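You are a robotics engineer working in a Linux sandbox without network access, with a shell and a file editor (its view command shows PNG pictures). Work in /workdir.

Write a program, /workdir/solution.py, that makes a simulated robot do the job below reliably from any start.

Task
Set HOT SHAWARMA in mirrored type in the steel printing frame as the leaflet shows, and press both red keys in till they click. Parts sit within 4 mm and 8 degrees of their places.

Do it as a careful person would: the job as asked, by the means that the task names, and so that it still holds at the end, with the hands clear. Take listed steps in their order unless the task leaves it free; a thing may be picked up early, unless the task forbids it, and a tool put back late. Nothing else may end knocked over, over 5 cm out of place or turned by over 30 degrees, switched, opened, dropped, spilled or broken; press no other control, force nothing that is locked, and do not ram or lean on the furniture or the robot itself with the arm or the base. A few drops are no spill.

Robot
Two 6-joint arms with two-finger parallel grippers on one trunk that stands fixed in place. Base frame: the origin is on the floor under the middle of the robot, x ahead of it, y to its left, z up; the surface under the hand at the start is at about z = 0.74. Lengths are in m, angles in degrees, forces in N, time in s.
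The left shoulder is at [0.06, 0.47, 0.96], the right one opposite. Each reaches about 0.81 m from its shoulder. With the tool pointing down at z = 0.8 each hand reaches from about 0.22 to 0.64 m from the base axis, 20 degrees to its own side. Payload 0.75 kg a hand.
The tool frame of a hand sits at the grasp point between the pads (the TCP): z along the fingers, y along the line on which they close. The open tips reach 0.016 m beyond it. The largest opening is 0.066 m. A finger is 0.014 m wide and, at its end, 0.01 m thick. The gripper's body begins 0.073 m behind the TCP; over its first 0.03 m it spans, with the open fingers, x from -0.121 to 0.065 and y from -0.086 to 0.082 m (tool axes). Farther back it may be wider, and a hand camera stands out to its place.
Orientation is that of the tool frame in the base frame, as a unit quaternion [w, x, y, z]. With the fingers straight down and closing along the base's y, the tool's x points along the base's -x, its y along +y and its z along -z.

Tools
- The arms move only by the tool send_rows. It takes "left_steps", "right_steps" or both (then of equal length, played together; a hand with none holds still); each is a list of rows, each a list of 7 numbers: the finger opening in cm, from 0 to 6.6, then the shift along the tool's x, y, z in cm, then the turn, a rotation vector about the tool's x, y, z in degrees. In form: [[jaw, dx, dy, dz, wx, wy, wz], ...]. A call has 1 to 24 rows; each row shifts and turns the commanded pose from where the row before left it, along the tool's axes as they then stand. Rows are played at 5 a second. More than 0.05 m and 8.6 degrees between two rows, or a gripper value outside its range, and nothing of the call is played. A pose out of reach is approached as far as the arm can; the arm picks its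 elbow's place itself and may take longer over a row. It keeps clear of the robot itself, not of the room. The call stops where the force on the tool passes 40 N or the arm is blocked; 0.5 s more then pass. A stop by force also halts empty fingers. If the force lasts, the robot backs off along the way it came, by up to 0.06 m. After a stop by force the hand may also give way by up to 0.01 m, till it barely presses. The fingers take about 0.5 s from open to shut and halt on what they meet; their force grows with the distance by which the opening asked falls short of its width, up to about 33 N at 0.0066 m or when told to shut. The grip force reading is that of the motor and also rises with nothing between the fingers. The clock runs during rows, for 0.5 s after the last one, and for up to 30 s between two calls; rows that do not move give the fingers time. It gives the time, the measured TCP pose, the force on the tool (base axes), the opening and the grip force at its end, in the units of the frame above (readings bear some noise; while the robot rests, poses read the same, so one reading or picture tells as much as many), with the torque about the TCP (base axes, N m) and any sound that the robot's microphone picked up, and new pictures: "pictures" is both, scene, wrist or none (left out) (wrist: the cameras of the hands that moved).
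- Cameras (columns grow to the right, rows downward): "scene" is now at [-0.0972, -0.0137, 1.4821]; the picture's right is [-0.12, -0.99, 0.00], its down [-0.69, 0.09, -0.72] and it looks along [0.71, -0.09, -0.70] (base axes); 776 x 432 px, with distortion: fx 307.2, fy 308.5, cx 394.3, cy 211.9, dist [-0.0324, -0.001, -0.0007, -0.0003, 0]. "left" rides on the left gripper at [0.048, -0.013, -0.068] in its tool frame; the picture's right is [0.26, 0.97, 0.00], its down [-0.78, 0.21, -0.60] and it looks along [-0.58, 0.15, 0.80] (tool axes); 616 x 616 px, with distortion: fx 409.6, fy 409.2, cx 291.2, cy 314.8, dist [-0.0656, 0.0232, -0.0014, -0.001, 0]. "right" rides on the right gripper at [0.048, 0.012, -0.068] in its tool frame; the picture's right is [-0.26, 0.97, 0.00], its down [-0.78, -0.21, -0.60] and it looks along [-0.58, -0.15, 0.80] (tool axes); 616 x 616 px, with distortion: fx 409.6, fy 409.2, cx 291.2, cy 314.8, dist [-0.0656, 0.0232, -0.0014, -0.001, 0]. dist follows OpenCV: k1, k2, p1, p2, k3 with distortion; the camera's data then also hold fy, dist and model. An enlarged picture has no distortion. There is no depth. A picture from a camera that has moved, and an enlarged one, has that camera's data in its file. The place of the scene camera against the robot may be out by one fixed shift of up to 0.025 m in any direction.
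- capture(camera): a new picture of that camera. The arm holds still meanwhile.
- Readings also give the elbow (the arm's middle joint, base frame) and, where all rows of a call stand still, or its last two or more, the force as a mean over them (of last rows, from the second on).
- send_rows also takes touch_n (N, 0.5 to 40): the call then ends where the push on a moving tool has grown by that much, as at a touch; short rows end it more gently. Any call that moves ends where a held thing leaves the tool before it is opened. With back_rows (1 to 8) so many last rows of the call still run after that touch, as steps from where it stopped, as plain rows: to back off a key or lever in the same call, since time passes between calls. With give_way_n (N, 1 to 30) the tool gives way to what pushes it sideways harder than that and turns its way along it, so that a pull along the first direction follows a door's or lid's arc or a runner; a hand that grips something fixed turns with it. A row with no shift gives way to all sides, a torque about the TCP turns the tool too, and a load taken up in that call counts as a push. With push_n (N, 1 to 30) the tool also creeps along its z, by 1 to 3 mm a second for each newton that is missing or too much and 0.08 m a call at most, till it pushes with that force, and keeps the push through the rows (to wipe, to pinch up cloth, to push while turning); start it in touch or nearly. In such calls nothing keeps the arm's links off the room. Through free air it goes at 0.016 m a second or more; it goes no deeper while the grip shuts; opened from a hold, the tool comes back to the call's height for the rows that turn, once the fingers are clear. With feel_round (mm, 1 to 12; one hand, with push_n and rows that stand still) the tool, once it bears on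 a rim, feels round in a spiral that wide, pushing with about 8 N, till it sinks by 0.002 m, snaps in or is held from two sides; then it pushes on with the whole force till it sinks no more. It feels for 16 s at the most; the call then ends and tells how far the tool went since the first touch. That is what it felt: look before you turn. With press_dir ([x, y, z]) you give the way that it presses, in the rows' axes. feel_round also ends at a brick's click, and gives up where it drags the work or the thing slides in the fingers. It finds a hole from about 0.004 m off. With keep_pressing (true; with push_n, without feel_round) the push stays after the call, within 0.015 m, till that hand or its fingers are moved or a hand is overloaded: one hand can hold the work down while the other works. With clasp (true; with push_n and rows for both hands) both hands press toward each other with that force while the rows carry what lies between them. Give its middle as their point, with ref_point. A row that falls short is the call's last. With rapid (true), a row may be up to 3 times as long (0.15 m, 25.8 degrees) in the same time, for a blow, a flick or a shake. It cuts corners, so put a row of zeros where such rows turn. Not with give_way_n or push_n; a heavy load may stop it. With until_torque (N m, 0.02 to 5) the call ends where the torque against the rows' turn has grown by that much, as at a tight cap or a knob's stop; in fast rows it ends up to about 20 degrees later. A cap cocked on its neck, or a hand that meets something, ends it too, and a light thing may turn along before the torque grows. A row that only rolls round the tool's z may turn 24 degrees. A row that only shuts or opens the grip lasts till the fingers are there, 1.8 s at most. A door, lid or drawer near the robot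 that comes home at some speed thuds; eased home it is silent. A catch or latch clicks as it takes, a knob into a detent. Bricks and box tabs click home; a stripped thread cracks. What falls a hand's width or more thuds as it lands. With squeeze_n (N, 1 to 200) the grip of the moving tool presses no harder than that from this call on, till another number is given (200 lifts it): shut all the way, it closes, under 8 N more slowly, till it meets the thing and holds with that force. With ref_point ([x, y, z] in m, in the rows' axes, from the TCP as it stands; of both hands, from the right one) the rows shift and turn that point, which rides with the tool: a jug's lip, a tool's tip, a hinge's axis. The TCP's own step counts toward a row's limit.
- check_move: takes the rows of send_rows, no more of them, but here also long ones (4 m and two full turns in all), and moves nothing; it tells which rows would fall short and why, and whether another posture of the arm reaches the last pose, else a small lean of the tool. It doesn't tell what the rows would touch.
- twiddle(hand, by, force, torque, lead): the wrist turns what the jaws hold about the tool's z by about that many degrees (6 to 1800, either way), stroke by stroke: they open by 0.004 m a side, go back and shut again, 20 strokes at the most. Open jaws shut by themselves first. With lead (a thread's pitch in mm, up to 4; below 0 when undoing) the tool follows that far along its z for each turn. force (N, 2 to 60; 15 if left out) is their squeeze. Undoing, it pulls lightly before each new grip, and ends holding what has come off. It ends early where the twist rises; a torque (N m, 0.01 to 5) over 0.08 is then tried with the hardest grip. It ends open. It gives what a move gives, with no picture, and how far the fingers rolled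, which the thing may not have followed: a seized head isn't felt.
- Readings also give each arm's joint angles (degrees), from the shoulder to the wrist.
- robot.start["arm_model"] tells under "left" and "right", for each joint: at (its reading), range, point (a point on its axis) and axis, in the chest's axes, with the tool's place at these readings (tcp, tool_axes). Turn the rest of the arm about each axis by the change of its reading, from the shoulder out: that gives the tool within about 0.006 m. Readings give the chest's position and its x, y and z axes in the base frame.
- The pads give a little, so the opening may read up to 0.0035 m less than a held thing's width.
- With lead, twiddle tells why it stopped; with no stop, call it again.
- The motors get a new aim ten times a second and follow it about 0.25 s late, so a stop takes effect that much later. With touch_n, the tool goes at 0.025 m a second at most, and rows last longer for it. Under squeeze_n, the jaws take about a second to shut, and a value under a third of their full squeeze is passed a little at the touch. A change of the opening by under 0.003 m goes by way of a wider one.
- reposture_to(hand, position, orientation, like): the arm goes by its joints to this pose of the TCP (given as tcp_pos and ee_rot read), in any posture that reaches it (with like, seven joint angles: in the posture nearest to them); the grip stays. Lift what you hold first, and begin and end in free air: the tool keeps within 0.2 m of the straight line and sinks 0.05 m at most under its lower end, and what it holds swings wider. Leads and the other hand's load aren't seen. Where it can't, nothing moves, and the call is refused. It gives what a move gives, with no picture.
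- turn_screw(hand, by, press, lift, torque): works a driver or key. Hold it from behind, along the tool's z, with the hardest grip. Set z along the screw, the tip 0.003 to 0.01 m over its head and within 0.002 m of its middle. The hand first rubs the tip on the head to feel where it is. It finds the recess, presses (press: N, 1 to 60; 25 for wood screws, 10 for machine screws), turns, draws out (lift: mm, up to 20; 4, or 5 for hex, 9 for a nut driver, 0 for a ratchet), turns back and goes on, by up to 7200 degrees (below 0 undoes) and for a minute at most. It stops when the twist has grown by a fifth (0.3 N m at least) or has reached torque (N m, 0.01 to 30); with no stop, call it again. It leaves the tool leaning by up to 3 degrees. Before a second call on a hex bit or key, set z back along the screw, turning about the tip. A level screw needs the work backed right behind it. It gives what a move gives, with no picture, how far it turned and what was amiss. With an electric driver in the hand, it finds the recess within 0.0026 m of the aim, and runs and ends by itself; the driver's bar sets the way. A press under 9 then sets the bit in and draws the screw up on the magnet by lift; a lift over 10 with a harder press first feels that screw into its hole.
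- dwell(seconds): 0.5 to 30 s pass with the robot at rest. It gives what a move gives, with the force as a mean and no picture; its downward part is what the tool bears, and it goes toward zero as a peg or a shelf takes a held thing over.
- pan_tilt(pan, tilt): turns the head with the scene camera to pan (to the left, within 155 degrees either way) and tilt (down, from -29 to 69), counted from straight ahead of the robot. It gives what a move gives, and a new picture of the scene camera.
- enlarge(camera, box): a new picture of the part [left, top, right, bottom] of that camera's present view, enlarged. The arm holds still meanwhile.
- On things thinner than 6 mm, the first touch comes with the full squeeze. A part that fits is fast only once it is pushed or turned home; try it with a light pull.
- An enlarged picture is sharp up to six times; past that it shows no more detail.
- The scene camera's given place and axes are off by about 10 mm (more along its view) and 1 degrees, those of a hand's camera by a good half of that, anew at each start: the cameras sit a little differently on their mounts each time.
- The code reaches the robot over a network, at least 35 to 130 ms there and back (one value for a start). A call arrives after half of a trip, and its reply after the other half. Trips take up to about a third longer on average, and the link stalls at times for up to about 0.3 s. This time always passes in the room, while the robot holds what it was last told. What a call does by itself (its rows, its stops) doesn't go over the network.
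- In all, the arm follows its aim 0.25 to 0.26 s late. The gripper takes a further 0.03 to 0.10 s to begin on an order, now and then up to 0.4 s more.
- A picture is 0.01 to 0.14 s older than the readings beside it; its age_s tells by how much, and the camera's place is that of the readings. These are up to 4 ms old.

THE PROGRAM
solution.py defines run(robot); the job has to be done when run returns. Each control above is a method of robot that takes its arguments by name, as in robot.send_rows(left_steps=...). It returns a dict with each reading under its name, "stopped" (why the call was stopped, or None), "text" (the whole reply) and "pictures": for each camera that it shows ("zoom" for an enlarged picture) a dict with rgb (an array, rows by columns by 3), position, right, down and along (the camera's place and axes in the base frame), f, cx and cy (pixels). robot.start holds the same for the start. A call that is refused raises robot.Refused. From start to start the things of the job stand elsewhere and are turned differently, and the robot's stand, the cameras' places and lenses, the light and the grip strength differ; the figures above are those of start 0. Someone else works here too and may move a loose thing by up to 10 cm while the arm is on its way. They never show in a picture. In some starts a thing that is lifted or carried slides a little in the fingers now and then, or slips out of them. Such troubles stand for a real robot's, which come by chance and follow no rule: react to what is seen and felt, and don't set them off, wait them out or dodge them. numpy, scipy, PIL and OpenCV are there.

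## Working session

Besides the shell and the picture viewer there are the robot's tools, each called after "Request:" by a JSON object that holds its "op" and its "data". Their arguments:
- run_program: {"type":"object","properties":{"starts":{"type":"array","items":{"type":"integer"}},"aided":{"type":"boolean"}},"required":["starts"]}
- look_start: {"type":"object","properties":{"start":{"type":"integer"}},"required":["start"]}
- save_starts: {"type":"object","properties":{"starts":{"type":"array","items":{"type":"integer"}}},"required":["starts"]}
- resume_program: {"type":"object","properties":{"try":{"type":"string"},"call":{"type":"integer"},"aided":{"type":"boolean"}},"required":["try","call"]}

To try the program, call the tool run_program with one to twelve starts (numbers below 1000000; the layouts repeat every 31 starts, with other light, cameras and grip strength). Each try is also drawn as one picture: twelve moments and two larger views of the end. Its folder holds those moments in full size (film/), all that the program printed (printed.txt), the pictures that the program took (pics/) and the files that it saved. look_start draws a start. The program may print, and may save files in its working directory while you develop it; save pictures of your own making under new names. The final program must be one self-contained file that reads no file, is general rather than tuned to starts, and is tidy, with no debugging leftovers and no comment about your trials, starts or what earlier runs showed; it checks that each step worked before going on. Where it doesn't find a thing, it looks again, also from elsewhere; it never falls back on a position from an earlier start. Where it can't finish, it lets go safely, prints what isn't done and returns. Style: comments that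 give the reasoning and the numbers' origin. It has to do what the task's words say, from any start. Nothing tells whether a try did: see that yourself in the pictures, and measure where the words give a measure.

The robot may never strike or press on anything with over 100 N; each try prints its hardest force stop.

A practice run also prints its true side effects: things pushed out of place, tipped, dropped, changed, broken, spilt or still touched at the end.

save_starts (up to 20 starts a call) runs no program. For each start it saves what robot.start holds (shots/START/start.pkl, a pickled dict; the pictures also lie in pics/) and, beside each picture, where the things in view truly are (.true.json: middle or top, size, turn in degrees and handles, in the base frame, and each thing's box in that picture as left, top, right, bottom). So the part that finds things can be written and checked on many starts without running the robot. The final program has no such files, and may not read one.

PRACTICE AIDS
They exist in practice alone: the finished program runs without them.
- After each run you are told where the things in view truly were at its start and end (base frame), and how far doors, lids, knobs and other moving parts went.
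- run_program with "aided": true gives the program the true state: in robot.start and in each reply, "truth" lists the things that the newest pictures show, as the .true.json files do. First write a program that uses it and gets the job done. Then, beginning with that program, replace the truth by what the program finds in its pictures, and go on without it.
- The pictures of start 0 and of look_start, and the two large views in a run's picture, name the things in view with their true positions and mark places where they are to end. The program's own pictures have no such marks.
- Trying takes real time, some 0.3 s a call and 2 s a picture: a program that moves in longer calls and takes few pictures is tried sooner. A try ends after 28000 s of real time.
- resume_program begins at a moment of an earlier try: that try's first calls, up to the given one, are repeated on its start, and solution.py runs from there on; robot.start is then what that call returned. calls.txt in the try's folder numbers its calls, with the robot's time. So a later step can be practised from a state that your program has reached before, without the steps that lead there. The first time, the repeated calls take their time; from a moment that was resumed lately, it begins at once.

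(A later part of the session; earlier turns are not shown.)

```bash
cd /workdir; cat src/a_geom.py src/b_model.py
```

```text
import collections
import functools
import itertools
import re

import cv2
import numpy as np
from scipy.ndimage import map_coordinates
from scipy.spatial.transform import Rotation

MM = 0.001
DEG = np.pi / 180
UP = np.array([0.0, 0.0, 1.0])


# ----------------------------------------------------------------------------
# Rigid motions. A pose is a 4x4 matrix; a twist is (shift, rotation vector).
# ----------------------------------------------------------------------------

def pose(rotation=None, position=(0, 0, 0)):
    T = np.eye(4)
    if rotation is not None:
        T[:3, :3] = rotation
    T[:3, 3] = position
    return T


def inv(T):
    return pose(T[:3, :3].T, -T[:3, :3].T @ T[:3, 3])


def apply(T, points):
    return np.asarray(points) @ T[:3, :3].T + T[:3, 3]


def turn(vector):
    return cv2.Rodrigues(np.array(vector, float))[0]


def turn_of(rotation):
    return Rotation.from_matrix(rotation).as_rotvec()


def from_twist(twist):
    return pose(turn(twist[3:]), twist[:3])


def twist_of(T):
    return np.r_[T[:3, 3], turn_of(T[:3, :3])]


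def shift(x=0.0, y=0.0, z=0.0):
    return pose(None, (x, y, z))


def spin(x=0.0, y=0.0, z=0.0):
    return pose(turn((x, y, z)))


def yaw_of(T):
    return np.arctan2(T[1, 0], T[0, 0])


def wrap(angle, period=2 * np.pi):
    return (angle + period / 2) % period - period / 2


def adjoint(T):
    """Carries a twist from T's own axes into those that T is given in."""
    R = T[:3, :3]
    return np.block([[R, np.cross(T[:3, 3], R, axisb=0, axisc=0)], [np.zeros((3, 3)), R]])


def spread(shifts, turns):
    """Covariance of a twist from its standard deviations in mm and degrees."""
    return np.diag(np.r_[np.ones(3) * shifts * MM, np.ones(3) * turns * DEG] ** 2)


def box_corners(low, high, count=2):
    """A box's corners, or a lattice of so many points each way."""
    return np.array(list(itertools.product(*np.linspace(low, high, count).T)))


# ----------------------------------------------------------------------------
# The parts, as measured in enlarged pictures. Each has its origin in the middle
# of its underside, x along the line of type and y towards the letter's head.
# ----------------------------------------------------------------------------

TABLE = 0.74
DEPTH = 30 * MM          # every block and key, across the line
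SHOULDER = 21 * MM       # height of the wooden body
FACE = 23 * MM           # height of the raised letter
FRAME_HALF = np.array([103.2, 53.2]) * MM
BED_HALF = np.array([89.2, 39.2]) * MM
RIM = 18 * MM
BED = 6 * MM
NOTCH_HALF = np.array([97.2, 8.6]) * MM
LINE_Y = 23.6 * MM       # half the bar, 0.6 mm of play, half a block
MARK_X, MARK_HALF = -96.3 * MM, np.array([4.0, 11.0]) * MM   # red marks at the key end


def both_sides(half):
    return half + [(-x, y) for x, y in half[::-1]]


def both_ends(half):
    return half + [(-x, -y) for x, y in half]


def spit_outline():
    """A 53 mm rod with seven slices of meat, 5 mm apart, that grow towards +x."""
    top = [(-26.3, 0.8)]
    for i in range(7):
        x, y = -13.75 + 5 * i, 4 + 4 * i / 3
        top += [(x - 1.65, 0.8), (x - 1.65, y), (x + 1.65, y), (x + 1.65, 0.8)]
    top.append((26.3, 0.8))
    return top + [(x, -y) for x, y in top[::-1]]


# Width in mm, then the outline of the mirrored letter and those of its holes.
# N and E are spare type: they are known only so as not to be taken for others.
TYPE = {
    "H": (18, both_sides([(4.4, 1.7), (4.4, 13), (7.8, 13), (7.8, -13), (4.4, -13), (4.4, -1.7)])),
    "O": (19, both_sides([(4.5, 13), (8.3, 9.2), (8.3, -9.2), (4.5, -13)]),
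          both_sides([(3.1, 9.6), (4.9, 7.8), (4.9, -7.8), (3.1, -9.6)])),
    "T": (15, both_sides([(6.3, 13), (6.3, 9.6), (1.7, 9.6), (1.7, -13)])),
    "S": (16, both_ends([(-6.8, 5.5), (-6.8, 9.1), (-2.9, 13), (2.9, 13), (6.8, 9.1), (6.8, 2.1),
                         (3, -1.7), (-1.5, -1.7), (-3.4, -3.6), (-3.4, -7.7), (-1.5, -9.6),
                         (1.5, -9.6), (3.4, -7.7), (3.4, -5.5)])),
    "A": (20, both_sides([(2.9, 13), (8.5, -13), (5.1, -13), (3.7, -6.8)]),
          [(0, 8.6), (2.9, -3.5), (-2.9, -3.5)]),
    "W": (27, both_sides([(1.8, 8.3), (5.1, -5.8), (8.4, 13), (12, 13), (7.4, -13), (3, -13), (0.1, -0.2)])),
    "R": (17, [(7.3, 13), (7.3, -13), (3.9, -13), (3.9, -1.8), (1, -1.8), (-3.5, -13), (-7.3, -13),
               (-3.1, -1.8), (-7.3, 2.1), (-7.3, 9.2), (-3.5, 13)],
          [(3.9, 9.6), (3.9, 1.6), (-2.1, 1.6), (-3.9, 3.4), (-3.9, 7.8), (-2.1, 9.6)]),
    "M": (24, both_sides([(0.1, -2.2), (6.2, 13), (10.8, 13), (10.8, -13), (7.4, -13), (7.4, 5.8), (1.6, -7.4)])),
    "N": (21, both_ends([(-9.3, 13), (-5.9, 13), (-5.9, -6.2), (5.6, 13), (9.3, 13)])),
    "E": (14, [(-5.8, 13), (5.8, 13), (5.8, 9.6), (-2.4, 9.6), (-2.4, 1.7), (4, 1.7), (4, -1.7),
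               (-2.4, -1.7), (-2.4, -9.6), (5.8, -9.6), (5.8, -13), (-5.8, -13)]),
    "spit": (55, spit_outline()),
}
SIZE = {name: np.array([spec[0] * MM, DEPTH, SHOULDER]) for name, spec in TYPE.items()}
SIZE.update(key=np.array([14, 30, 20]) * MM, bar=np.array([193, 16, 12]) * MM,
            frame=np.r_[2 * FRAME_HALF, RIM])
SAME_BOTH_WAYS = {"H", "O", "S", "N", "key", "bar"}


def corners(name, margin=0.0):
    w, d, h = SIZE[name]
    top = FACE if name in TYPE else h
    return box_corners((-w / 2 - margin, -d / 2 - margin, 0), (w / 2 + margin, d / 2 + margin, top + margin))


BARE, GREY, WOOD, RED, YELLOW = range(5)    # colours: of the table, of steel and ink, and of the parts


def boxes(name):
    """A part as boxes: lowest corner, highest corner and colour."""
    if name != "frame":
        return [(*corners(name)[[0, -1]], {"key": RED, "bar": YELLOW}.get(name, WOOD))]
    (x, y), (u, v), (a, b) = FRAME_HALF, BED_HALF, MARK_HALF
    steel = [((-x, -y, 0), (x, y, BED)), ((-x, -y, 0), (x, -v, RIM)), ((-x, v, 0), (x, y, RIM)),
             ((-x, -y, 0), (-u, y, RIM)), ((u, -y, 0), (x, y, RIM))]
    marks = [((MARK_X - a, line - b, RIM), (MARK_X + a, line + b, RIM + 0.2 * MM), RED) for line in (-LINE_Y, LINE_Y)]
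    return [(*box, GREY) for box in steel] + marks


class Edges:
    """Sample points on the edges that a part shows to a camera. Across each, in the
    direction `out`, one colour channel of the picture is expected to fall."""

    def __init__(self, gap):
        self.gap, self.rows = gap, []

    def add(self, a, b, out, channel):
        self.rows.append((*a, *b, *out, CHANNELS.index(channel), self.gap))

    def add_box(self, size, eye, outline, crease=None, bevel=0.0):
        """A box's outline against the background, and the creases round its top.
        Rounded edges show inside the sharp ones, by `bevel` on the slant."""
        half, middle = size / 2 - bevel / 2, size[2] / 2 * UP
        axes = np.eye(3)
        for i, j in ((0, 1), (0, 2), (1, 2)):
            for si, sj in itertools.product((-1, 1), repeat=2):
                ni, nj, along = si * axes[i], sj * axes[j], axes[3 - i - j] * half
                centre = middle + (ni + nj) * half
                seen_i, seen_j = (eye - centre) @ ni > 0, (eye - centre) @ nj > 0
                if seen_i != seen_j:
                    self.add(centre - along, centre + along, nj if seen_i else ni, outline)
                elif seen_i and seen_j and nj[2] > 0 and crease:
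                    self.add(centre - along, centre + along, ni, crease)

    def array(self):
        """A row for each sample: its place, the edge's direction, `out` and the channel."""
        rows = np.array(self.rows, float).reshape(-1, 11)
        run = rows[:, 3:6] - rows[:, :3]
        length = np.linalg.norm(run, axis=1)
        counts = np.int32(np.round(length / rows[:, 10]))
        i = np.repeat(np.arange(len(rows)), counts)
        share = (np.arange(len(i)) - (np.cumsum(counts) - counts)[i] + 1) / (counts[i] + 1)
        return np.c_[rows[i, :3] + share[:, None] * run[i], run[i] / length[i, None], rows[i, 6:10]]


@functools.cache
def letter_edges(name):
    edges = Edges(1.6 * MM)
    for k, outline in enumerate(TYPE[name][1:]):
        points = np.array(outline, float) * MM
        clockwise = cv2.contourArea(np.float32(outline), True) < 0
        for a, b in zip(points, np.roll(points, -1, axis=0)):
            into_ink = np.array([b[1] - a[1], a[0] - b[0], 0]) * (1 if clockwise == (k == 0) else -1)
            edges.add((*a, FACE), (*b, FACE), into_ink / np.linalg.norm(into_ink), "ink")
    return edges.array()


def part_edges(name, eye, face=False):
    """Edges of a part seen from `eye` (in the part's axes). Of a block in its line only the `face` shows."""
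    edges = Edges(4 * MM if name == "bar" else 1.6 * MM)
    if name not in TYPE:
        edges.add_box(SIZE[name], eye, "red" if name == "key" else "yellow", bevel=(0.6 if name == "key" else 0.2) * MM)
    elif not face:
        edges.add_box(SIZE[name], eye, "wood", "bright")
    if name not in TYPE or eye[2] < FACE:
        return edges.array()
    # The letter's flanks are dark too, so a flank that faces the eye ends at its foot.
    letter = letter_edges(name).copy()
    letter[((eye - letter[:, :3]) * letter[:, 6:9]).sum(1) < 0, 2] = SHOULDER
    return np.vstack([edges.array(), letter])


def model(name, face=False):
    return lambda eye: part_edges(name, eye, face)


def frame_edges(eye):
    edges = Edges(3.5 * MM)
    bevel = 0.3 * MM    # the rounded edges show this far inside the sharp ones
    outer, inner = FRAME_HALF - bevel, BED_HALF + bevel
    for i, s in itertools.product((0, 1), (-1, 1)):
        out, along, top = s * np.eye(3)[i], np.eye(3)[1 - i], RIM * UP
        # The walls mirror the table darkly, and make an edge where enough of them is in view.
        middle, half = out * outer[i] + top, along * outer[1 - i]
        edges.add(middle - half, middle + half, out, "bright" if eye @ out - outer[i] > 0.12 * eye[2] else "steel")
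        if inner[i] - eye @ out > 0.12 * eye[2]:
            middle, notch = out * inner[i] + top, along * (NOTCH_HALF[1] + bevel) * (i == 0)
            for t in (-1, 1):
                edges.add(middle + t * notch, middle + t * along * inner[1 - i], -out, "bright")
    edges.gap = 2 * MM
    ring = np.array([(1, 1), (1, -1), (-1, -1), (-1, 1), (1, 1)])
    for y in (-LINE_Y, LINE_Y):
        for p, q in zip(ring, ring[1:]):
            edges.add((*(p * MARK_HALF + (MARK_X, y)), RIM), (*(q * MARK_HALF + (MARK_X, y)), RIM),
                      (*(p + q) / 2, 0), "red")
    return edges.array()


def forme_edges(parts, eye):
    """Edges of the frame with these parts (name, pose) in it: what they leave in sight of it, and their faces."""
    edges, faces = frame_edges(eye), []
    for name, T in parts:
        points, near = apply(inv(T), edges[:, :3]), apply(inv(T), eye)
        entries = (corners(name, 1 * MM)[[0, -1], None] - points) / (near - points + 1e-9)
        edges = edges[np.maximum(entries.min(0).max(1), 0) > entries.max(0).min(1)]
        if name in TYPE and near[2] - FACE > 0.7 * np.hypot(*near[:2]):    # seen flatly, a letter is all flanks
            face = part_edges(name, near, face=True)[::4]
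            face = face[np.abs(face[:, 3]) > 0.5] if name == "spit" else face    # one slice looks like the next
            faces.append(np.c_[apply(T, face[:, :3]), face[:, 3:6] @ T[:3, :3].T, face[:, 6:9] @ T[:3, :3].T, face[:, 9]])
    return np.vstack([edges, *faces])


# Felt against a wall, a finger ends in a square block, 14 mm wide and 9.5 mm thick,
# 16 mm beyond the TCP. To the camera it tapers, to an edge 4.4 mm nearer the camera's side.
TIP = np.array([-0.5, 0, 16]) * MM
PAD_HALF, PAD_THICK = 7.2 * MM, 9.5 * MM


def finger_outline(side, opening, back):
    """A finger's outline as the hand's camera sees it, to `back` behind the tip (tool's axes)."""
    tip = TIP + np.array([(9.4, 1.2, 0), (9.4, -0.25, 0), (-0.6, -0.25, 0)]) * MM
    points = np.vstack([tip[0] + back * np.array([0.24, 0.32, -1]), tip, tip[2] + back * np.array([-0.3, 0.073, -1])])
    return (points + (0, opening / 2, 0)) * (1, side, 1)


def finger_edges(opening):
    edges = Edges(1.2 * MM)
    for side in (-1, 1):
        a, b, c, d, e = finger_outline(side, opening, 20 * MM)
        for p, q, inward in ((a, b, (-1, -side, -0.5)), (c, d, (0, side, -1)), (d, e, (1, side, 0))):
            edges.add(p, q, inward, "bright")
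    return edges.array()
```

```bash
cd /workdir; cat src/c_view.py src/d_search.py
```

```text
# ----------------------------------------------------------------------------
# Pictures
# ----------------------------------------------------------------------------

# Logarithms of colour ratios change little with shade. Beside each channel is
# the least fall per pixel that counts as an edge, some three times the grain.
CHANNELS = ["wood", "ink", "red", "yellow", "steel", "bright"]
MIX = np.array([[1, -0.5, -0.5], [1.5, 0, -1], [1, -1, 0], [0.5, 0.5, -1], [0.5, -1, 0.5], [0.33, 0.33, 0.33]])
LEAST_FALL = np.array([0.035, 0.04, 0.06, 0.04, 0.012, 0.04])


class View:
    """One picture, its lens, and where its camera stood (`T`, in the world)."""

    def __init__(self, picture):
        self.rgb = picture["rgb"]
        self.size = np.array(self.rgb.shape[1::-1])
        self.f = np.array([picture["f"], picture.get("fy", picture["f"])])
        self.centre = np.array([picture["cx"], picture["cy"]])
        self.dist = np.array(picture.get("dist", np.zeros(5)))
        axes = np.array([picture["right"], picture["down"], picture["along"]]).T
        self.T = self.given = pose(Rotation.from_matrix(axes).as_matrix(), picture["position"])
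        self.hidden = np.zeros(self.rgb.shape[:2], np.uint8)
        r, g, b = cv2.split(np.log(self.smooth()))
        # The table is the greenest large thing in view, and serves as the white balance.
        green = (g - r - np.abs(g - b - 0.2) / 2)[::4, ::4]
        low, high = np.percentile(green, (75, 95))
        self.balance = np.array([np.median(c[::4, ::4][(green >= low) & (green <= high)]) for c in (r, g, b)])
        r, g, b = (c - level for c, level in zip((r, g, b), self.balance))
        # Against it, (red/green, green/blue) is about (0.2, -0.15) for grey things,
        # (0.45, 0.2) for wood, (1.1, 0) for red and (0.3, 0.5 or more) for yellow.
        rg, gb = r - g, g - b
        self.table = (rg - 0.4 * gb < 0.14) & (rg < 0.16) & (np.abs(gb) < 0.2) & (rg > -0.2)
        self.red = (rg > 0.65) & (gb < 0.3) & (gb > -0.35)
        self.yellow = (gb > 0.3 + 0.9 * np.maximum(rg - 0.25, 0)) & (rg < 0.55) & (rg > 0.05)
        self.wood = (rg + gb > 0.35) & ~self.red & ~self.yellow
        self.white = (np.abs(rg - 0.2) < 0.15) & (np.abs(gb + 0.1) < 0.2) & (g > 0.35)

    @functools.lru_cache(2)
    def smooth(self):
        """The offset of 12 grey levels keeps the grain of dark places from blowing up in the logarithm."""
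        return cv2.GaussianBlur(np.float32(self.rgb), (0, 0), 0.7) + 12

    def light(self, blur):
        """Brightness in red and green, where wood and ink differ most."""
        return cv2.GaussianBlur(self.smooth() @ np.float32((1, 0.5, 0) / np.exp(self.balance)), (0, 0), blur)

    def project(self, points):
        """Pixels of points given in the camera's axes."""
        p = points[..., :2] / np.maximum(points[..., 2:], 1e-3)
        x, y = p[..., 0], p[..., 1]
        r2 = np.minimum(x * x + y * y, 2.5)    # the lens formula folds back far outside the picture
        k1, k2, p1, p2 = self.dist[:4]
        k = 1 + k1 * r2 + k2 * r2 * r2
        return self.centre + self.f * np.stack([x * k + 2 * p1 * x * y + p2 * (r2 + 2 * x * x),
                                                y * k + 2 * p2 * x * y + p1 * (r2 + 2 * y * y)], -1)

    def pixels(self, points):
        return self.project(apply(inv(self.T), points))

    def inside(self, pixels, border=3):
        return np.all((pixels >= border) & (pixels <= self.size - 1 - border), -1)

    def cover(self, mask, points, border=3):
        """Paints the convex body with these corners (camera's axes) into the mask."""
        hull = cv2.convexHull(np.int32(np.clip(self.project(points), -5000, 5000)))
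        cv2.fillConvexPoly(mask, hull, 1)
        if border:
            cv2.polylines(mask, [hull], True, 1, 2 * border)
        return mask

    def plan(self, image, grid, z, outside=0.0):
        """The image as it would look from straight above, for things at height z."""
        pixels = np.float32(self.pixels(grid.points(z)))
        return cv2.remap(np.float32(image), pixels[..., 0], pixels[..., 1], cv2.INTER_LINEAR,
                         borderValue=(outside,) * 3)


class Grid:
    """A patch of the table in cells; columns run along x and rows along y."""

    def __init__(self, low, high, cell):
        self.low, self.cell = np.array(low[:2], float), cell
        self.xs, self.ys = (np.arange(low[i], high[i], cell) for i in (0, 1))

    def points(self, z):
        x, y = np.meshgrid(self.xs, self.ys)
        return np.stack([x, y, np.full_like(x, z)], -1)

    def cells(self, points):
        return (np.asarray(points)[..., :2] - self.low) / self.cell


def seek_edges(view, T, edges, reach, hidden):
    """Looks up to `reach` pixels to either side of each edge sample for the steepest fall.
    Gives the points in view, the normals, the pixels found and whether each is a true edge."""
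    at = view.project(apply(T, edges[:, :3]))
    ok = view.inside(at) & (apply(T, edges[:, :3])[:, 2] > 0.015)
    ok[ok] = hidden[np.int32(at[ok, 1]), np.int32(at[ok, 0])] == 0
    edges, at = edges[ok], at[ok]
    along, out = (view.project(apply(T, edges[:, :3] + 1e-4 * edges[:, k:k + 3])) - at for k in (3, 6))
    normal = along[:, ::-1] * (-1, 1) / (np.linalg.norm(along, axis=1, keepdims=True) + 1e-12)
    normal *= np.where((normal * out).sum(1) < 0, -1, 1)[:, None]
    steps = np.arange(-reach - 1, reach + 1.01, 0.5)
    line = at[:, None] + normal[:, None] * steps[:, None]
    channel = np.int32(edges[:, 9])
    colours = np.stack([map_coordinates(view.smooth()[..., c], (line[..., 1], line[..., 0]), order=1, mode="nearest")
                        for c in range(3)], -1)
    profile = (np.log(colours) * MIX[channel][:, None]).sum(-1)
    fall = profile[:, :-2] - profile[:, 2:]
    cell = np.int32(np.clip(line[:, 1:-1], 0, view.size - 1))
    fall[hidden[cell[..., 1], cell[..., 0]] > 0] = 0
    # Of two like edges the nearer is the likelier one.
    rows = np.arange(len(at))
    best = (fall * (1 - 0.5 * (steps[1:-1] / (reach + 1)) ** 2)).argmax(1)
    sharp = fall[rows, best] > LEAST_FALL[channel]
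    # Logarithms shift an edge towards its dark side, so its place is taken from the plain
    # colours: the middle of their change within 1.5 pixels.
    near = np.clip(best[:, None] + np.arange(-3, 4), 0, fall.shape[1] - 1)
    change = (colours[:, :-2] - colours[:, 2:])[rows[:, None], near]
    change = (change * change[:, 3:4]).sum(-1)
    change = np.maximum(change - 0.5 * change.max(1, keepdims=True), 0) + 1e-9
    offset = (steps[near + 1] * change).sum(1) / change.sum(1)
    return edges[:, :3], normal, at + normal * offset[:, None], sharp


class Fit:
    """A model laid over a picture. T is its pose in the camera's axes; `free` is the pose that
    the picture alone favours, and `weight` the inverse covariance of a twist of that;
    `share` of the `count` edge samples in view lie on an edge."""

    def __init__(self, view, edges_from, T, prior, reach, hidden=None, flaw=0.15 * MM):
        hidden = view.hidden if hidden is None else hidden
        first, stiffness = T, np.linalg.inv(prior)
        reaches = [reach * 0.6 ** k for k in range(12) if reach * 0.6 ** k > 3]
        for reach in reaches[:1] + reaches + [3, 3]:
            edges = edges_from(inv(T)[:3, 3])
            points, normal, found, sharp = seek_edges(view, T, edges, reach, hidden)
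            self.count = len(points)
            if sharp.sum() < 8:
                self.weight, pull, self.share = np.zeros((6, 6)), np.zeros(6), 0.0
                break
            for _ in range(3):
                seen = apply(T, points)
                at = view.project(seen)
                miss = ((found - at) * normal).sum(1)
                slope = np.stack([((view.project(apply(T, points + 1e-5 * axis)) - at) * normal).sum(1)
                                  for axis in np.eye(3)], 1) / 1e-5
                J = np.c_[slope, np.cross(points, slope)]
                noise = np.hypot(0.4, flaw * view.f[0] / seen[:, 2])
                scale = np.maximum(noise, reach / 4)
                # Neighbouring samples err alike, so together they count as some 40 at the most.
                w = sharp / (1 + (miss / scale) ** 2) ** 2 / scale ** 2 * min(1.0, 40 / sharp.sum())
                self.weight = J.T @ (J * w[:, None])
                step = np.linalg.solve(self.weight + stiffness, J.T @ (w * miss) - stiffness @ twist_of(inv(first) @ T))
                T = T @ from_twist(step)
                pull = J.T @ (w * miss) - self.weight @ step
            self.share = np.mean(sharp & (np.abs(miss) < 1.8 * noise))
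        self.T = T
        self.free = T @ from_twist(np.linalg.solve(self.weight + np.linalg.inv(spread(30, 30)), pull))
        # However many edges agree, model and lens leave a doubt, most of all in the distance.
        ray = np.r_[inv(T)[:3, 3], 0, 0, 0]
        floor = spread(0.1, 0.12) + np.outer(ray, ray) * 0.005 ** 2
        self.weight = self.weight @ np.linalg.inv(np.eye(6) + floor @ self.weight)

    def good(self, share=0.5):
        return self.share >= share and self.share * self.count >= 20


def fit_part(view, name, T, prior, reach):
    return Fit(view, model(name), T, prior, reach)


def fit_near(view, edges_from, starts, doubt, enough=0.8):
    """Fits a model that is expected at the first of these poses, or else at one of the others, give or
    take `doubt`. The pose found includes what is left of the camera's error at this posture,
    which is just what the next short move has to allow for."""
    best = None
    for T in starts:
        seen = inv(view.T) @ T
        carry = adjoint(inv(seen))
        reach = np.clip(1.2 * np.sqrt(doubt[0, 0]) * view.f[0] / max(seen[2, 3], 0.1), 4, 16)
        fit = Fit(view, edges_from, seen, doubt + carry @ spread(1, 0.3) @ carry.T, reach)
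        if best is None or fit.good(best.share + 0.1):    # a pose further off has to match clearly better
            best = fit
        if best.good(enough):
            break
    return view.T @ best.T, best


def around(T, step):
    return [T @ shift(x * step, y * step) for x, y in itertools.product((0, 1, -1), repeat=2)]

# ----------------------------------------------------------------------------
# Searching a picture for parts
# ----------------------------------------------------------------------------

FIELD = np.array([(0.19, -0.46), (0.74, 0.40)])    # the part of the table that the hands can work on
FACE_CELL = 1.4 * MM    # fine enough for strokes 3.4 mm wide


class Thing:
    """A part as last seen: its name, its pose in the world and how well it matched."""

    def __init__(self, name, T, score=1.0):
        self.name, self.T, self.score = name, T, score

    @property
    def at(self):
        return self.T[:3, 3]

    @property
    def middle(self):
        return apply(self.T, SIZE[self.name][2] / 2 * UP)


def on_table(x, y, yaw):
    return shift(x, y, TABLE) @ spin(z=yaw)


def stencil(layers, yaw, cell, radius):
    """Outlines (in m) with their values, turned by yaw, as a small square image."""
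    n, fine = int(np.ceil(radius / cell)), 4
    image = np.zeros(((2 * n + 1) * fine,) * 2, np.float32)
    for outline, value in layers:
        cells = (np.array(outline) @ turn(yaw * UP)[:2, :2].T / cell + n + 0.5) * fine - 0.5
        cv2.fillPoly(image, [np.int32(np.round(cells * 16))], value, shift=4)
    return cv2.resize(image, (2 * n + 1,) * 2, interpolation=cv2.INTER_AREA)


def rectangle(half, centre=(0, 0)):
    return np.array([(1, 1), (1, -1), (-1, -1), (-1, 1)]) * half + centre


@functools.cache
def face_stencils(name):
    """The brightness of a block's face and the patch it covers, a column for every 7.5 degrees."""
    half = SIZE[name][:2] / 2
    layers = [(rectangle(2 * half), 0.35), (rectangle(half), 1.0)]
    layers += [(np.array(outline) * MM, float(k > 0)) for k, outline in enumerate(TYPE[name][1:])]
    yaws = np.arange(0, 180 if name in SAME_BOTH_WAYS else 360, 7.5) * DEG
    radius = np.hypot(*half) + 2 * MM
    masks = np.array([stencil([(rectangle(half + 2 * MM), 1.0)], yaw, FACE_CELL, radius).ravel() for yaw in yaws]).T
    faces = np.array([cv2.GaussianBlur(stencil(layers, yaw, FACE_CELL, radius), (0, 0), 0.6).ravel() for yaw in yaws]).T
    faces = masks * (faces - (faces * masks).sum(0) / masks.sum(0))
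    return yaws, faces / np.linalg.norm(faces, axis=0), masks


def correlate(image, kernel):
    return cv2.filter2D(image, -1, kernel, borderType=cv2.BORDER_CONSTANT)


def settle_on_table(view, name, T, slack):
    """Lays a part's edges over a rough find. `slack` allows for the camera's own tilt and height."""
    seen = inv(view.T) @ T
    reach = np.clip(2.5 * MM * view.f[0] / seen[2, 3], 3, 14)
    fit = fit_part(view, name, seen, spread([3, 3, 0], [0, 0, 6]) + slack, reach)
    return Thing(name, view.T @ fit.T, fit.share if fit.good(0) else 0.0)


def find_type(view, low, high, slack):
    """All letter and picture blocks that stand face up between two corners of the table."""
    grid = Grid(np.subtract(low[:2], 0.035), np.add(high[:2], 0.035), FACE_CELL)
    blur = 0.4 * grid.cell * view.f[0] / max(view.T[2, 3] - TABLE, 0.05)
    light = view.plan(view.light(blur), grid, TABLE + SHOULDER + MM, 1.5)
    woody = cv2.blur(view.plan(view.wood & (view.hidden == 0), grid, TABLE + SHOULDER), (15, 15)) > 0.25
    pad = 25
    rows, cols = np.nonzero(woody[pad:-pad, pad:-pad]) + np.array([[pad], [pad]])
    scores, yaws = np.zeros((2, len(TYPE), *light.shape), np.float32)
    for k, name in enumerate(TYPE):
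        turns, faces, masks = face_stencils(name)
        side, area = round(len(faces) ** 0.5), masks.sum(0)
        windows = np.lib.stride_tricks.sliding_window_view(light, (side, side))
        for i in range(0, len(rows), 500):
            r, c = rows[i:i + 500], cols[i:i + 500]
            patches = windows[r - side // 2, c - side // 2].reshape(len(r), -1)
            variance = (patches * patches) @ masks - (patches @ masks) ** 2 / area
            match = patches @ faces / np.sqrt(np.maximum(variance, 0) + 0.01 * area)
            scores[k, r, c], yaws[k, r, c] = match.max(1), turns[match.argmax(1)]
    best = scores.max(0)
    found = []
    for row, col in np.argwhere((best > 0.5) & (best == cv2.dilate(best, np.ones((15, 15))))):
        for k, name in enumerate(TYPE):
            score = scores[k, row - 3:row + 4, col - 3:col + 4]
            if score.max() > best[row, col] - 0.1:
                i, j = np.add(np.unravel_index(score.argmax(), score.shape), (row - 3, col - 3))
                thing = settle_on_table(view, name, on_table(grid.xs[j], grid.ys[i], yaws[k, i, j]), slack)
                if thing.score > 0.4:
                    thing.score = (thing.score + score.max()) / 2
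                    found.append(thing)
    return without_doubles(found)


def without_doubles(things):
    """Two things cannot stand in one place: the better match stays."""
    kept = []
    for thing in sorted(things, key=lambda t: -t.score):
        if not any(overlap(thing, other) for other in kept):
            kept.append(thing)
    return kept


def overlap(a, b):
    def within(one, other):
        return np.all(np.abs((one.middle - other.middle) @ other.T[:3, :3]) < SIZE[other.name] / 2 + 3 * MM)
    return "frame" not in (a.name, b.name) and (within(a, b) or within(b, a))


def blobs(view, mask, low, high, z):
    """Each patch of the mask between two corners of the table, as seen from above at height z."""
    grid = Grid(low, high, 1 * MM)
    plan = np.uint8(view.plan(mask & (view.hidden == 0), grid, z) > 0.5)
    plan = cv2.morphologyEx(plan, cv2.MORPH_OPEN, np.ones((3, 3)))
    for contour in cv2.findContours(plan, cv2.RETR_EXTERNAL, cv2.CHAIN_APPROX_NONE)[0]:
        yield np.float32(contour[:, 0] * grid.cell + grid.low)


def match_outline(view, name, outline, z):
    """The pose in which a box best casts this outline on the plane at height z, and their overlap."""
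    def middle(polygon):
        m = cv2.moments(np.float32(polygon / MM))
        return np.array([m["m10"], m["m01"]]) / max(m["m00"], 1e-6) * MM

    eye, hull = view.T[:3, 3], cv2.convexHull(outline)[:, 0]
    area, centre = cv2.contourArea(outline / MM), middle(hull)
    best = (0.0, None)
    for yaw in np.arange(0, 180, 2 if name == "bar" else 6) * DEG:
        T = on_table(*centre, yaw)
        rays = apply(T, corners(name)) - eye
        cast = cv2.convexHull(np.float32((eye + rays * (z - eye[2]) / rays[:, 2:])[:, :2]))[:, 0]
        move = centre - middle(cast)
        common = cv2.intersectConvexConvex(np.float32((cast + move) / MM), np.float32(hull / MM))[0]
        hull_area = cv2.contourArea(hull / MM)
        score = common / (cv2.contourArea(cast / MM) + hull_area - common) * area / hull_area
        if score > best[0]:
            best = (score, shift(*move) @ T)
    return best


def find_plain(view, name, low, high, slack):
    """Keys or the bar, by their colour and outline."""
    z = TABLE + SIZE[name][2] / 2
    top = SIZE[name][0] * SIZE[name][1] / MM ** 2
    found = []
    for outline in blobs(view, view.red if name == "key" else view.yellow, low, high, z):
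        if 0.6 * top < cv2.contourArea(outline / MM) < 5 * top:
            score, T = match_outline(view, name, outline, z)
            if score > 0.65:
                thing = settle_on_table(view, name, T, slack)
                if thing.score > 0.5:
                    thing.score = (thing.score + score) / 2
                    found.append(thing)
    return found


def find_parts(view, slack):
    """Everything that stands upright on the table in this picture, and is wholly in it."""
    return find_type(view, *FIELD, slack) + find_plain(view, "key", *FIELD, slack) + find_plain(view, "bar", *FIELD, slack)


def find_frame(view, low, high):
    """A rough pose of the frame: a rectangle that is not table, ringed by table, red at one end."""
    grid = Grid(low, high, 3 * MM)
    visible = view.hidden == 0
    solid = view.plan(cv2.blur(np.float32((0.5 - view.table) * visible), (3, 3)), grid, TABLE + 0.7 * RIM)
    red = view.plan(cv2.blur(np.float32(view.red & visible), (3, 3)), grid, TABLE + RIM)
    body = [(rectangle(FRAME_HALF + 14 * MM), -1.0), (rectangle(FRAME_HALF), 1.0), (rectangle(BED_HALF), 0.2)]
    marks = [(rectangle(MARK_HALF + 2 * MM, (MARK_X, y)), 1.0) for y in (-LINE_Y, LINE_Y)]
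    best = (0.0, None)
    for yaw in np.arange(0, 360, 4) * DEG:
        kernels = [stencil(layers, yaw, grid.cell, 0.14) for layers in (body, marks)]
        shape, marked = (correlate(image, k / np.abs(k).sum()) for image, k in zip((solid, red), kernels))
        score = 2 * shape + np.minimum(marked, 0.4)
        row, col = np.unravel_index(score.argmax(), score.shape)
        if score[row, col] > best[0]:
            best = (score[row, col], on_table(grid.xs[col], grid.ys[row], yaw))
    return Thing("frame", best[1], best[0]) if best[0] > 0.6 else None
```

```bash
cd /workdir; cat src/e_arm.py src/f_calibrate.py
```

```text
# ----------------------------------------------------------------------------
# An arm: where it truly is, and how to bring it somewhere in spite of its soft joints
# ----------------------------------------------------------------------------

DOWN = np.diag([-1.0, 1.0, -1.0])    # the tool's axes with the fingers down, at heading 0
WRIST = 0.2                          # from the wrist's centre to the TCP
WIDEST = 66 * MM


class Trouble(Exception):
    """A step did not work out, and the robot has to look again before it goes on."""


def hand_pose(position, heading, lean=(0, 0, 0)):
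    return pose(turn(lean) @ turn(heading * UP) @ DOWN, position)


def lean_of(T):
    return np.cross(-UP, T[:3, 2]) / np.sinc(np.arccos(np.clip(-T[2, 2], -1, 1)) / np.pi)


def heading_of(T):
    return yaw_of(turn(-lean_of(T)) @ T[:3, :3] @ DOWN)


class Chain:
    """The six joints of an arm, as the robot describes them."""

    def __init__(self, model, chest):
        self.joints = [i for i, axis in enumerate(model["axis"]) if any(axis)]
        self.rest, self.range = (np.array(model[key])[self.joints] * DEG for key in ("at", "range"))
        self.points = apply(chest, np.array(model["point"])[self.joints])
        self.axes = np.array([chest[:3, :3] @ model["axis"][i] / np.linalg.norm(model["axis"][i]) for i in self.joints])
        self.tool = chest @ pose(Rotation.from_matrix(np.transpose(model["tool_axes"])).as_matrix(), model["tcp"])
        self.shoulder = self.points[1]
        upper = self.points[2] - self.shoulder
        self.lengths = np.linalg.norm([upper, self.to_wrist(self.tool) - upper], axis=1)
        self.lowest = np.arcsin(upper[2] / self.lengths[0]) - (self.range[1, 1] - self.rest[1])    # slope of the upper arm

    def forward(self, q):
        """The tool's pose, its Jacobian, and gravity's torque on each joint."""
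        T, axes, points = np.eye(4), np.zeros((6, 3)), np.zeros((6, 3))
        for j, angle in enumerate(q - self.rest):
            axes[j], points[j] = T[:3, :3] @ self.axes[j], apply(T, self.points[j])
            R = turn(self.axes[j] * angle)
            T = T @ pose(R, self.points[j] - R @ self.points[j])
        T = T @ self.tool
        # Upper arm, forearm and hand are taken as 9 N each, at their middles.
        middles = (points[[1, 2, 4]] + (points[2], points[4], T[:3, 3])) / 2
        levers = (middles - points[:, None]) * (np.array([1, 2, 5]) >= np.arange(6)[:, None])[..., None]
        torque = (axes * np.cross(levers.sum(1), -9 * UP)).sum(1)
        return T, np.c_[np.cross(axes, T[:3, 3] - points), axes].T, torque

    def to_wrist(self, T):
        return T[:3, 3] - WRIST * T[:3, 2] - self.shoulder

    def margins(self, T):
        """How much further the shoulder could lower the arm (that, not its length, limits its reach),
        and how much steeper than the forearm the hand points; in line with it the wrist would spin."""
        wrist, (upper, fore) = self.to_wrist(T), self.lengths
        stretch = np.linalg.norm(wrist)
        cosine = (upper ** 2 + stretch ** 2 - fore ** 2) / (2 * upper * stretch)
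        if cosine > 0.99:
            return -np.inf, np.inf
        slope = np.arcsin(wrist[2] / stretch) + np.arccos(cosine)
        out = np.array([wrist[0], wrist[1], 0]) / np.hypot(*wrist[:2])
        forearm = (wrist - upper * (np.cos(slope) * out + np.sin(slope) * UP)) / fore
        return slope - self.lowest, np.arcsin(forearm[2] * (out @ T[:3, 2]) - (out @ forearm) * T[2, 2])

    def bearing(self, T):
        """The direction in which the arm points, and the hand's heading against that."""
        x, y, _ = self.to_wrist(T)
        return np.array([np.arctan2(y, x), wrap(heading_of(T) - np.arctan2(y, x))])

    def inverse(self, T, q=None):
        if q is None:
            q = self.rest.copy()
            q[[0, 5]] += (self.bearing(T) - self.bearing(self.tool)) * np.sign(self.axes[[0, 5], 2])
        for _ in range(15):
            F, J, _ = self.forward(q)
            miss = np.r_[T[:3, 3] - F[:3, 3], turn_of(T[:3, :3] @ F[:3, :3].T)]
            if np.abs(miss).max() < 1e-6:
                break
            q = q + np.clip(np.linalg.solve(J.T @ J + 1e-6 * np.eye(6), J.T @ miss), -0.4, 0.4)
        return q

    def way(self, start, goal, pace):
        """Poses from start to goal, a row apart. The hand turns the way that its wrist can."""
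        headings = [self.bearing(T).sum() for T in (start, goal)]
        ends = np.array([np.r_[T[:3, 3], h, lean_of(T)] for T, h in zip((start, goal), headings)])
        change = ends[1] - ends[0]
        count = int(max(np.linalg.norm(change[:3]) / pace, np.linalg.norm(change[3:]) / (7 * DEG))) + 1
        return [hand_pose(p[:3], p[3], p[4:]) for p in np.linspace(*ends, count + 1)[1:]]


class Arm:
    # The unknown errors, by their likely size: the joints' zeros, their bending per N m,
    # the place of the stand, and the camera's seat on the hand (most along its view).
    DOUBT = np.r_[np.array([1.5, 1.5, 1.5, 3, 3, 3]) * DEG, np.array([0.01, 0.1, 0.15, 0.6, 0.6, 0.01]) * DEG,
                  np.array([6, 6, 3]) * MM, np.array([0.4, 0.4, 0.4]) * DEG,
                  np.array([6, 6, 12]) * MM, np.array([0.6, 0.6, 0.6]) * DEG]
    # Measured lag of each joint behind its aim: droop per N m, and friction, which grows with the load.
    DROOP = 0.12 * DEG
    FRICTION = np.array([0.22, 0.17, 0.15, 0.12, 0.08, 0.22]) * DEG
    FRICTION_PER_NM = np.array([0, 0.066, 0.08, 0, 0, 0]) * DEG
    LEVERS = np.array([0.5, 0.5, 0.35, 0.2, 0.2, 0.05])    # from each joint to the work, roughly

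    def __init__(self, robot, side):
        start = robot.start
        self.robot, self.side = robot, side
        self.chain = Chain(start["arm_model"][side], pose(np.transpose(start["chest axes"]), start["chest position"]))
        self.errors = np.zeros(len(self.DOUBT))
        self.lead = np.zeros(6)    # how far each joint's aim is ahead of it, droop aside
        self.opening = WIDEST
        self.clicks = 0
        self.note(start)
        self.seat = inv(self.chain.forward(self.q)[0]) @ View(start["pictures"][side]).given

    def note(self, reply):
        """Takes in a reply. The joint readings are rounded, so the tool's pose is used to refine them."""
        w, x, y, z = reply[self.side + "_ee_rot"]
        q = np.array(reply[self.side + "_joint angles"])[self.chain.joints] * DEG
        T, J, _ = self.chain.forward(q)
        miss = np.r_[reply[self.side + "_tcp_pos"] - T[:3, 3], turn_of(Rotation.from_quat((x, y, z, w)).as_matrix() @ T[:3, :3].T)]
        weighted = J.T @ np.linalg.inv(spread(0.1, 0.07))
        self.q = q + np.linalg.solve(weighted @ J + np.eye(6) / (0.035 * DEG) ** 2, weighted @ miss)
        self.width, self.force = reply[self.side + "_width"], np.array(reply[self.side + "_ft_force"])

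    def true(self, q, errors=None):
        """The tool's true pose at these joint readings."""
        errors = self.errors if errors is None else errors
        bent = q + errors[:6] + errors[6:12] * self.chain.forward(q)[2]
        return shift(*self.chain.shoulder) @ from_twist(errors[12:18]) @ shift(*-self.chain.shoulder) @ self.chain.forward(bent)[0]

    @property
    def tool(self):
        return self.true(self.q)

    def mount(self, errors=None):
        """The camera's pose in the tool's axes."""
        return self.seat @ from_twist((self.errors if errors is None else errors)[18:])

    def camera(self, view, errors=None):
        return self.true(view.q, errors) @ self.mount(errors)

    def joints_for(self, T, q=None):
        """The joint readings at which the tool is truly at T."""
        q = self.q if q is None else q
        for _ in range(3):
            q = self.chain.inverse(self.chain.forward(q)[0] @ inv(self.true(q)) @ T, q)
        return q

    def look(self):
        view = View(self.robot.capture(camera=self.side)["pictures"][self.side])
        view.owner, view.q = self, self.chain.inverse(view.given @ inv(self.seat), self.q)
        view.T = self.camera(view)
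        self.hide_fingers(view, inv(self.mount()))
        return view

    def hide_fingers(self, view, tool):
        view.hidden[:] = 0
        for side in (-1, 1):
            knuckle = (box_corners((0, 2, -62), (24, 20, -39)) * MM + (0, self.width / 2, 0)) * (1, side, 1)
            view.cover(view.hidden, apply(tool, finger_outline(side, self.width, 0.07)), 4)
            view.cover(view.hidden, apply(tool, knuckle), 4)

    def send(self, rows, **options):
        reply = self.robot.send_rows(**{self.side + "_steps": np.array(rows).tolist()}, **options)
        self.note(reply)
        self.clicks += bool(re.search("heard:.*(snap|click)", reply["text"]))
        return reply

    def friction(self, q):
        return self.FRICTION + self.FRICTION_PER_NM * np.abs(self.chain.forward(q)[2])

    def aim(self, q, lead):
        """The commanded pose that holds the joints at q."""
        return self.chain.forward(q + lead - self.DROOP * self.chain.forward(q)[2])[0]

    def follow(self, poses, touching=False, rest=0, **options):
        """Takes the tool through true poses. Each joint's aim leads it by its friction, the way
        it has to turn; without that a small move would leave some joints stuck and swing the
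        hand sideways. In free air a joint that falls short is aimed anew from where it is;
        when `touching`, the shortfall is the push on the work, and is kept in mind."""
        while True:
            q, lead = self.q, np.clip(self.lead, -self.friction(self.q), self.friction(self.q))
            aim, rows, sent = self.aim(self.q, self.lead), [], 0
            for T in poses:
                goal = self.joints_for(T, q)
                ahead = np.where(np.abs(goal - q) * self.LEVERS > 0.25 * MM, np.sign(goal - q) * self.friction(goal), lead)
                step = twist_of(inv(aim) @ self.aim(goal, ahead))
                parts = int(max(np.linalg.norm(step[:3]) / 0.049, np.linalg.norm(step[3:]) / (8.5 * DEG))) + 1
                if len(rows) + parts + rest > 24 and rows:
                    break
                rows += [np.r_[self.opening * 100, turn(-step[3:] * k / parts) @ step[:3] * 100 / parts, step[3:] / DEG / parts]
                         for k in range(parts)]
                q, lead, aim, sent = goal, ahead, self.aim(goal, ahead), sent + 1
            poses, before = poses[sent:], self.q
            reply = self.send(rows + [np.r_[self.opening * 100, np.zeros(6)]] * (0 if poses else rest), **options)
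            self.lead = lead + q - self.q
            if reply["stopped"]:
                self.lead = self.DROOP * self.chain.forward(self.q)[2]    # the aim is now the measured pose
                raise Trouble(reply["stopped"])
            if not touching:
                dragged = (self.q - before) * np.sign(lead) > 0.08 * DEG
                self.lead = np.clip(np.where(dragged, lead, self.lead), -self.friction(q), self.friction(q))
            if not poses:
                return reply

    def go(self, *goals, pace=0.04, **options):
        poses = [self.tool]
        for goal in goals:
            if np.abs(goal - poses[-1]).max() > 1e-6:
                poses += self.chain.way(poses[-1], goal, pace)
        return self.follow(poses[1:] or poses, **options)

    def grip(self, opening, **options):
        self.opening = opening
        return self.send([[opening * 100, 0, 0, 0, 0, 0, 0]], **options)

    def miss(self, goal, point=TIP):
        return apply(self.tool, point) - apply(goal, point)


class Head:
    """The scene camera. Its errors are a twist: up to 25 mm of shift, 10 mm more, and a degree."""
    DOUBT = np.r_[np.array([15, 15, 20]) * MM, np.array([0.8, 0.8, 0.8]) * DEG]

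    def __init__(self, robot):
        self.robot, self.errors = robot, np.zeros(6)
        # At this tilt the whole table lies in the middle of the picture.
        self.whole = View(robot.pan_tilt(pan=0, tilt=52)["pictures"]["scene"])

    def camera(self, view, errors=None):
        return view.given @ from_twist(self.errors if errors is None else errors)

    def look(self, low, high):
        """An enlarged picture of the table between two corners."""
        self.whole.T = self.camera(self.whole)
        pixels = np.clip(self.whole.pixels(box_corners((*low, TABLE), (*high, TABLE + FACE))), 0, self.whole.size - 1)
        box = [int(v) for v in (*pixels.min(0), *pixels.max(0))]
        view = View(self.robot.enlarge(camera="scene", box=box)["pictures"]["zoom"])
        view.owner, view.T = self, self.camera(view)
        return view


# ----------------------------------------------------------------------------
# Calibration. The readings are off by degrees and the slots leave 0.6 mm, so the
# errors of both arms and of the scene camera are worked out from pictures of the parts.
# ----------------------------------------------------------------------------

def adjust(views):
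    """Least squares over all sightings for the cameras' errors and the things' places on the table.
    view.sightings maps a thing, or None for the hand's own fingers, to its Fit."""
    owners = list(dict.fromkeys(view.owner for view in views))
    things = list(dict.fromkeys(thing for view in views for thing in view.sightings if thing))
    flat = np.eye(6)[:, [0, 1, 5]]
    # Each picture may be off by itself too, by what the model of the arm leaves out.
    doubts = ([owner.DOUBT for owner in owners] + [np.array([0.05, 0.05, 0.3])] * len(things)
              + [np.sqrt(np.diag(spread(0.25, 0.05)))] * len(views))
    ends = np.cumsum([len(d) for d in doubts])
    part = {key: slice(end - len(d), end) for key, d, end in zip(owners + things + views, doubts, ends)}
    prior, x = np.concatenate(doubts) ** -2, np.zeros(ends[-1])
    for owner in owners:
        x[part[owner]] = owner.errors
    starts = {thing: thing.T for thing in things}
    for tolerance in (1e4, 1e3, 100, 20, 10):
        H, g = np.diag(prior), -prior * x
        for view in views:
            owner = view.owner
            T = owner.camera(view)
            slope = np.array([twist_of(inv(T) @ owner.camera(view, owner.errors + 1e-5 * e))
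                              for e in np.eye(len(owner.errors))]).T / 1e-5
            view.T = T @ from_twist(x[part[view]])
            for thing, fit in view.sightings.items():
                seen = inv(view.T) @ thing.T if thing else inv(owner.mount())
                J = np.zeros((6, len(x)))
                if thing:
                    J[:, part[thing]], J[:, part[view]] = flat, -adjoint(inv(seen))
                    J[:, part[owner]] = J[:, part[view]] @ slope
                else:
                    J[:, part[owner]][:, -6:] = -adjoint(inv(seen))
                miss = twist_of(inv(seen) @ fit.free)
                # A wrong fit, or a thing that has been moved, loses its say step by step.
                fit.misfit = miss @ fit.weight @ miss
                weighted = J.T @ fit.weight / (1 + fit.misfit / tolerance)
                H, g = H + weighted @ J, g + weighted @ miss
        x += np.linalg.solve(H, g)
        for owner in owners:
            owner.errors = x[part[owner]].copy()
        for thing in things:
            thing.T = starts[thing] @ from_twist(flat @ x[part[thing]])


def fit_fingers(arm, view):
    """The tool's pose in the camera's axes: first the shift that puts the most contrast
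    across the fingers' outline, then the fit."""
    edges, tool = finger_edges(arm.width), inv(arm.mount())
    light = np.log(view.light(3))
    moves = np.array(list(itertools.product(range(-16, 17), range(-16, 17), range(-26, 27, 2)))) * MM
    contrast = 0
    for edge, side in itertools.product(edges[::4], (-1, 1)):
        point = apply(tool, edge[:3] + side * 1.5 * MM * edge[6:9])
        pixels = np.int32(np.clip(view.project(point + moves), 0, view.size - 1))
        contrast = contrast - side * light[pixels[:, 1], pixels[:, 0]]
    return Fit(view, lambda eye: edges, shift(*moves[contrast.argmax()]) @ tool, spread(3, 0.5), 10, 0 * view.hidden)


def facing_like(name, T, other):
    """T, turned round if the part looks the same both ways and that brings it nearer the other pose."""
    return T @ spin(z=np.pi) if name in SAME_BOTH_WAYS and T[:3, 0] @ other[:3, 0] < 0 else T


def sight(view, things, slip):
    """Fits every thing that should be in the picture, if it is within `slip` of its place."""
    sightings = {}
    for thing in things:
        seen = inv(view.T) @ thing.T
        near = view.owner.__class__ is Head or 0.04 < seen[2, 3] < 0.3
        if near and view.inside(view.project(apply(seen, corners(thing.name)))).sum() >= (2 if thing.name == "bar" else 6):
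            fit = fit_part(view, thing.name, seen, spread(slip / MM, 2), np.clip(slip * view.f[0] / seen[2, 3], 4, 16))
            if fit.good(0.65):
                sightings[thing] = fit
    return sightings


def add_hand_view(views, view, things):
    """Brings one more picture of a hand's camera into the calibration."""
    fingers = fit_fingers(view.owner, view)
    own = {None: fingers} if fingers.good(0.75) else {}
    if own:
        view.owner.hide_fingers(view, fingers.T)
    # The letters are told apart by their faces, so they are recognised however far off the readings are.
    view.sightings = dict(own)
    for found in find_type(view, view.T[:2, 3] - 0.2, view.T[:2, 3] + 0.2, spread([0, 0, 10], [4, 4, 0])):
        known = min(things, key=lambda t: np.linalg.norm(t.at - found.at) + (t.name != found.name))
        T = facing_like(found.name, found.T, known.T)
        if (known.name == found.name and found.score > 0.65 and np.linalg.norm(known.at - found.at) < 0.07
                and abs(wrap(yaw_of(T) - yaw_of(known.T))) < 15 * DEG):
            view.sightings[known] = fit_part(view, known.name, inv(view.T) @ T, spread(3, 3), 4)
    views.append(view)
    adjust(views)
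    view.sightings = {**own, **view.sightings, **sight(view, things, 3 * MM)}
    adjust(views)
```

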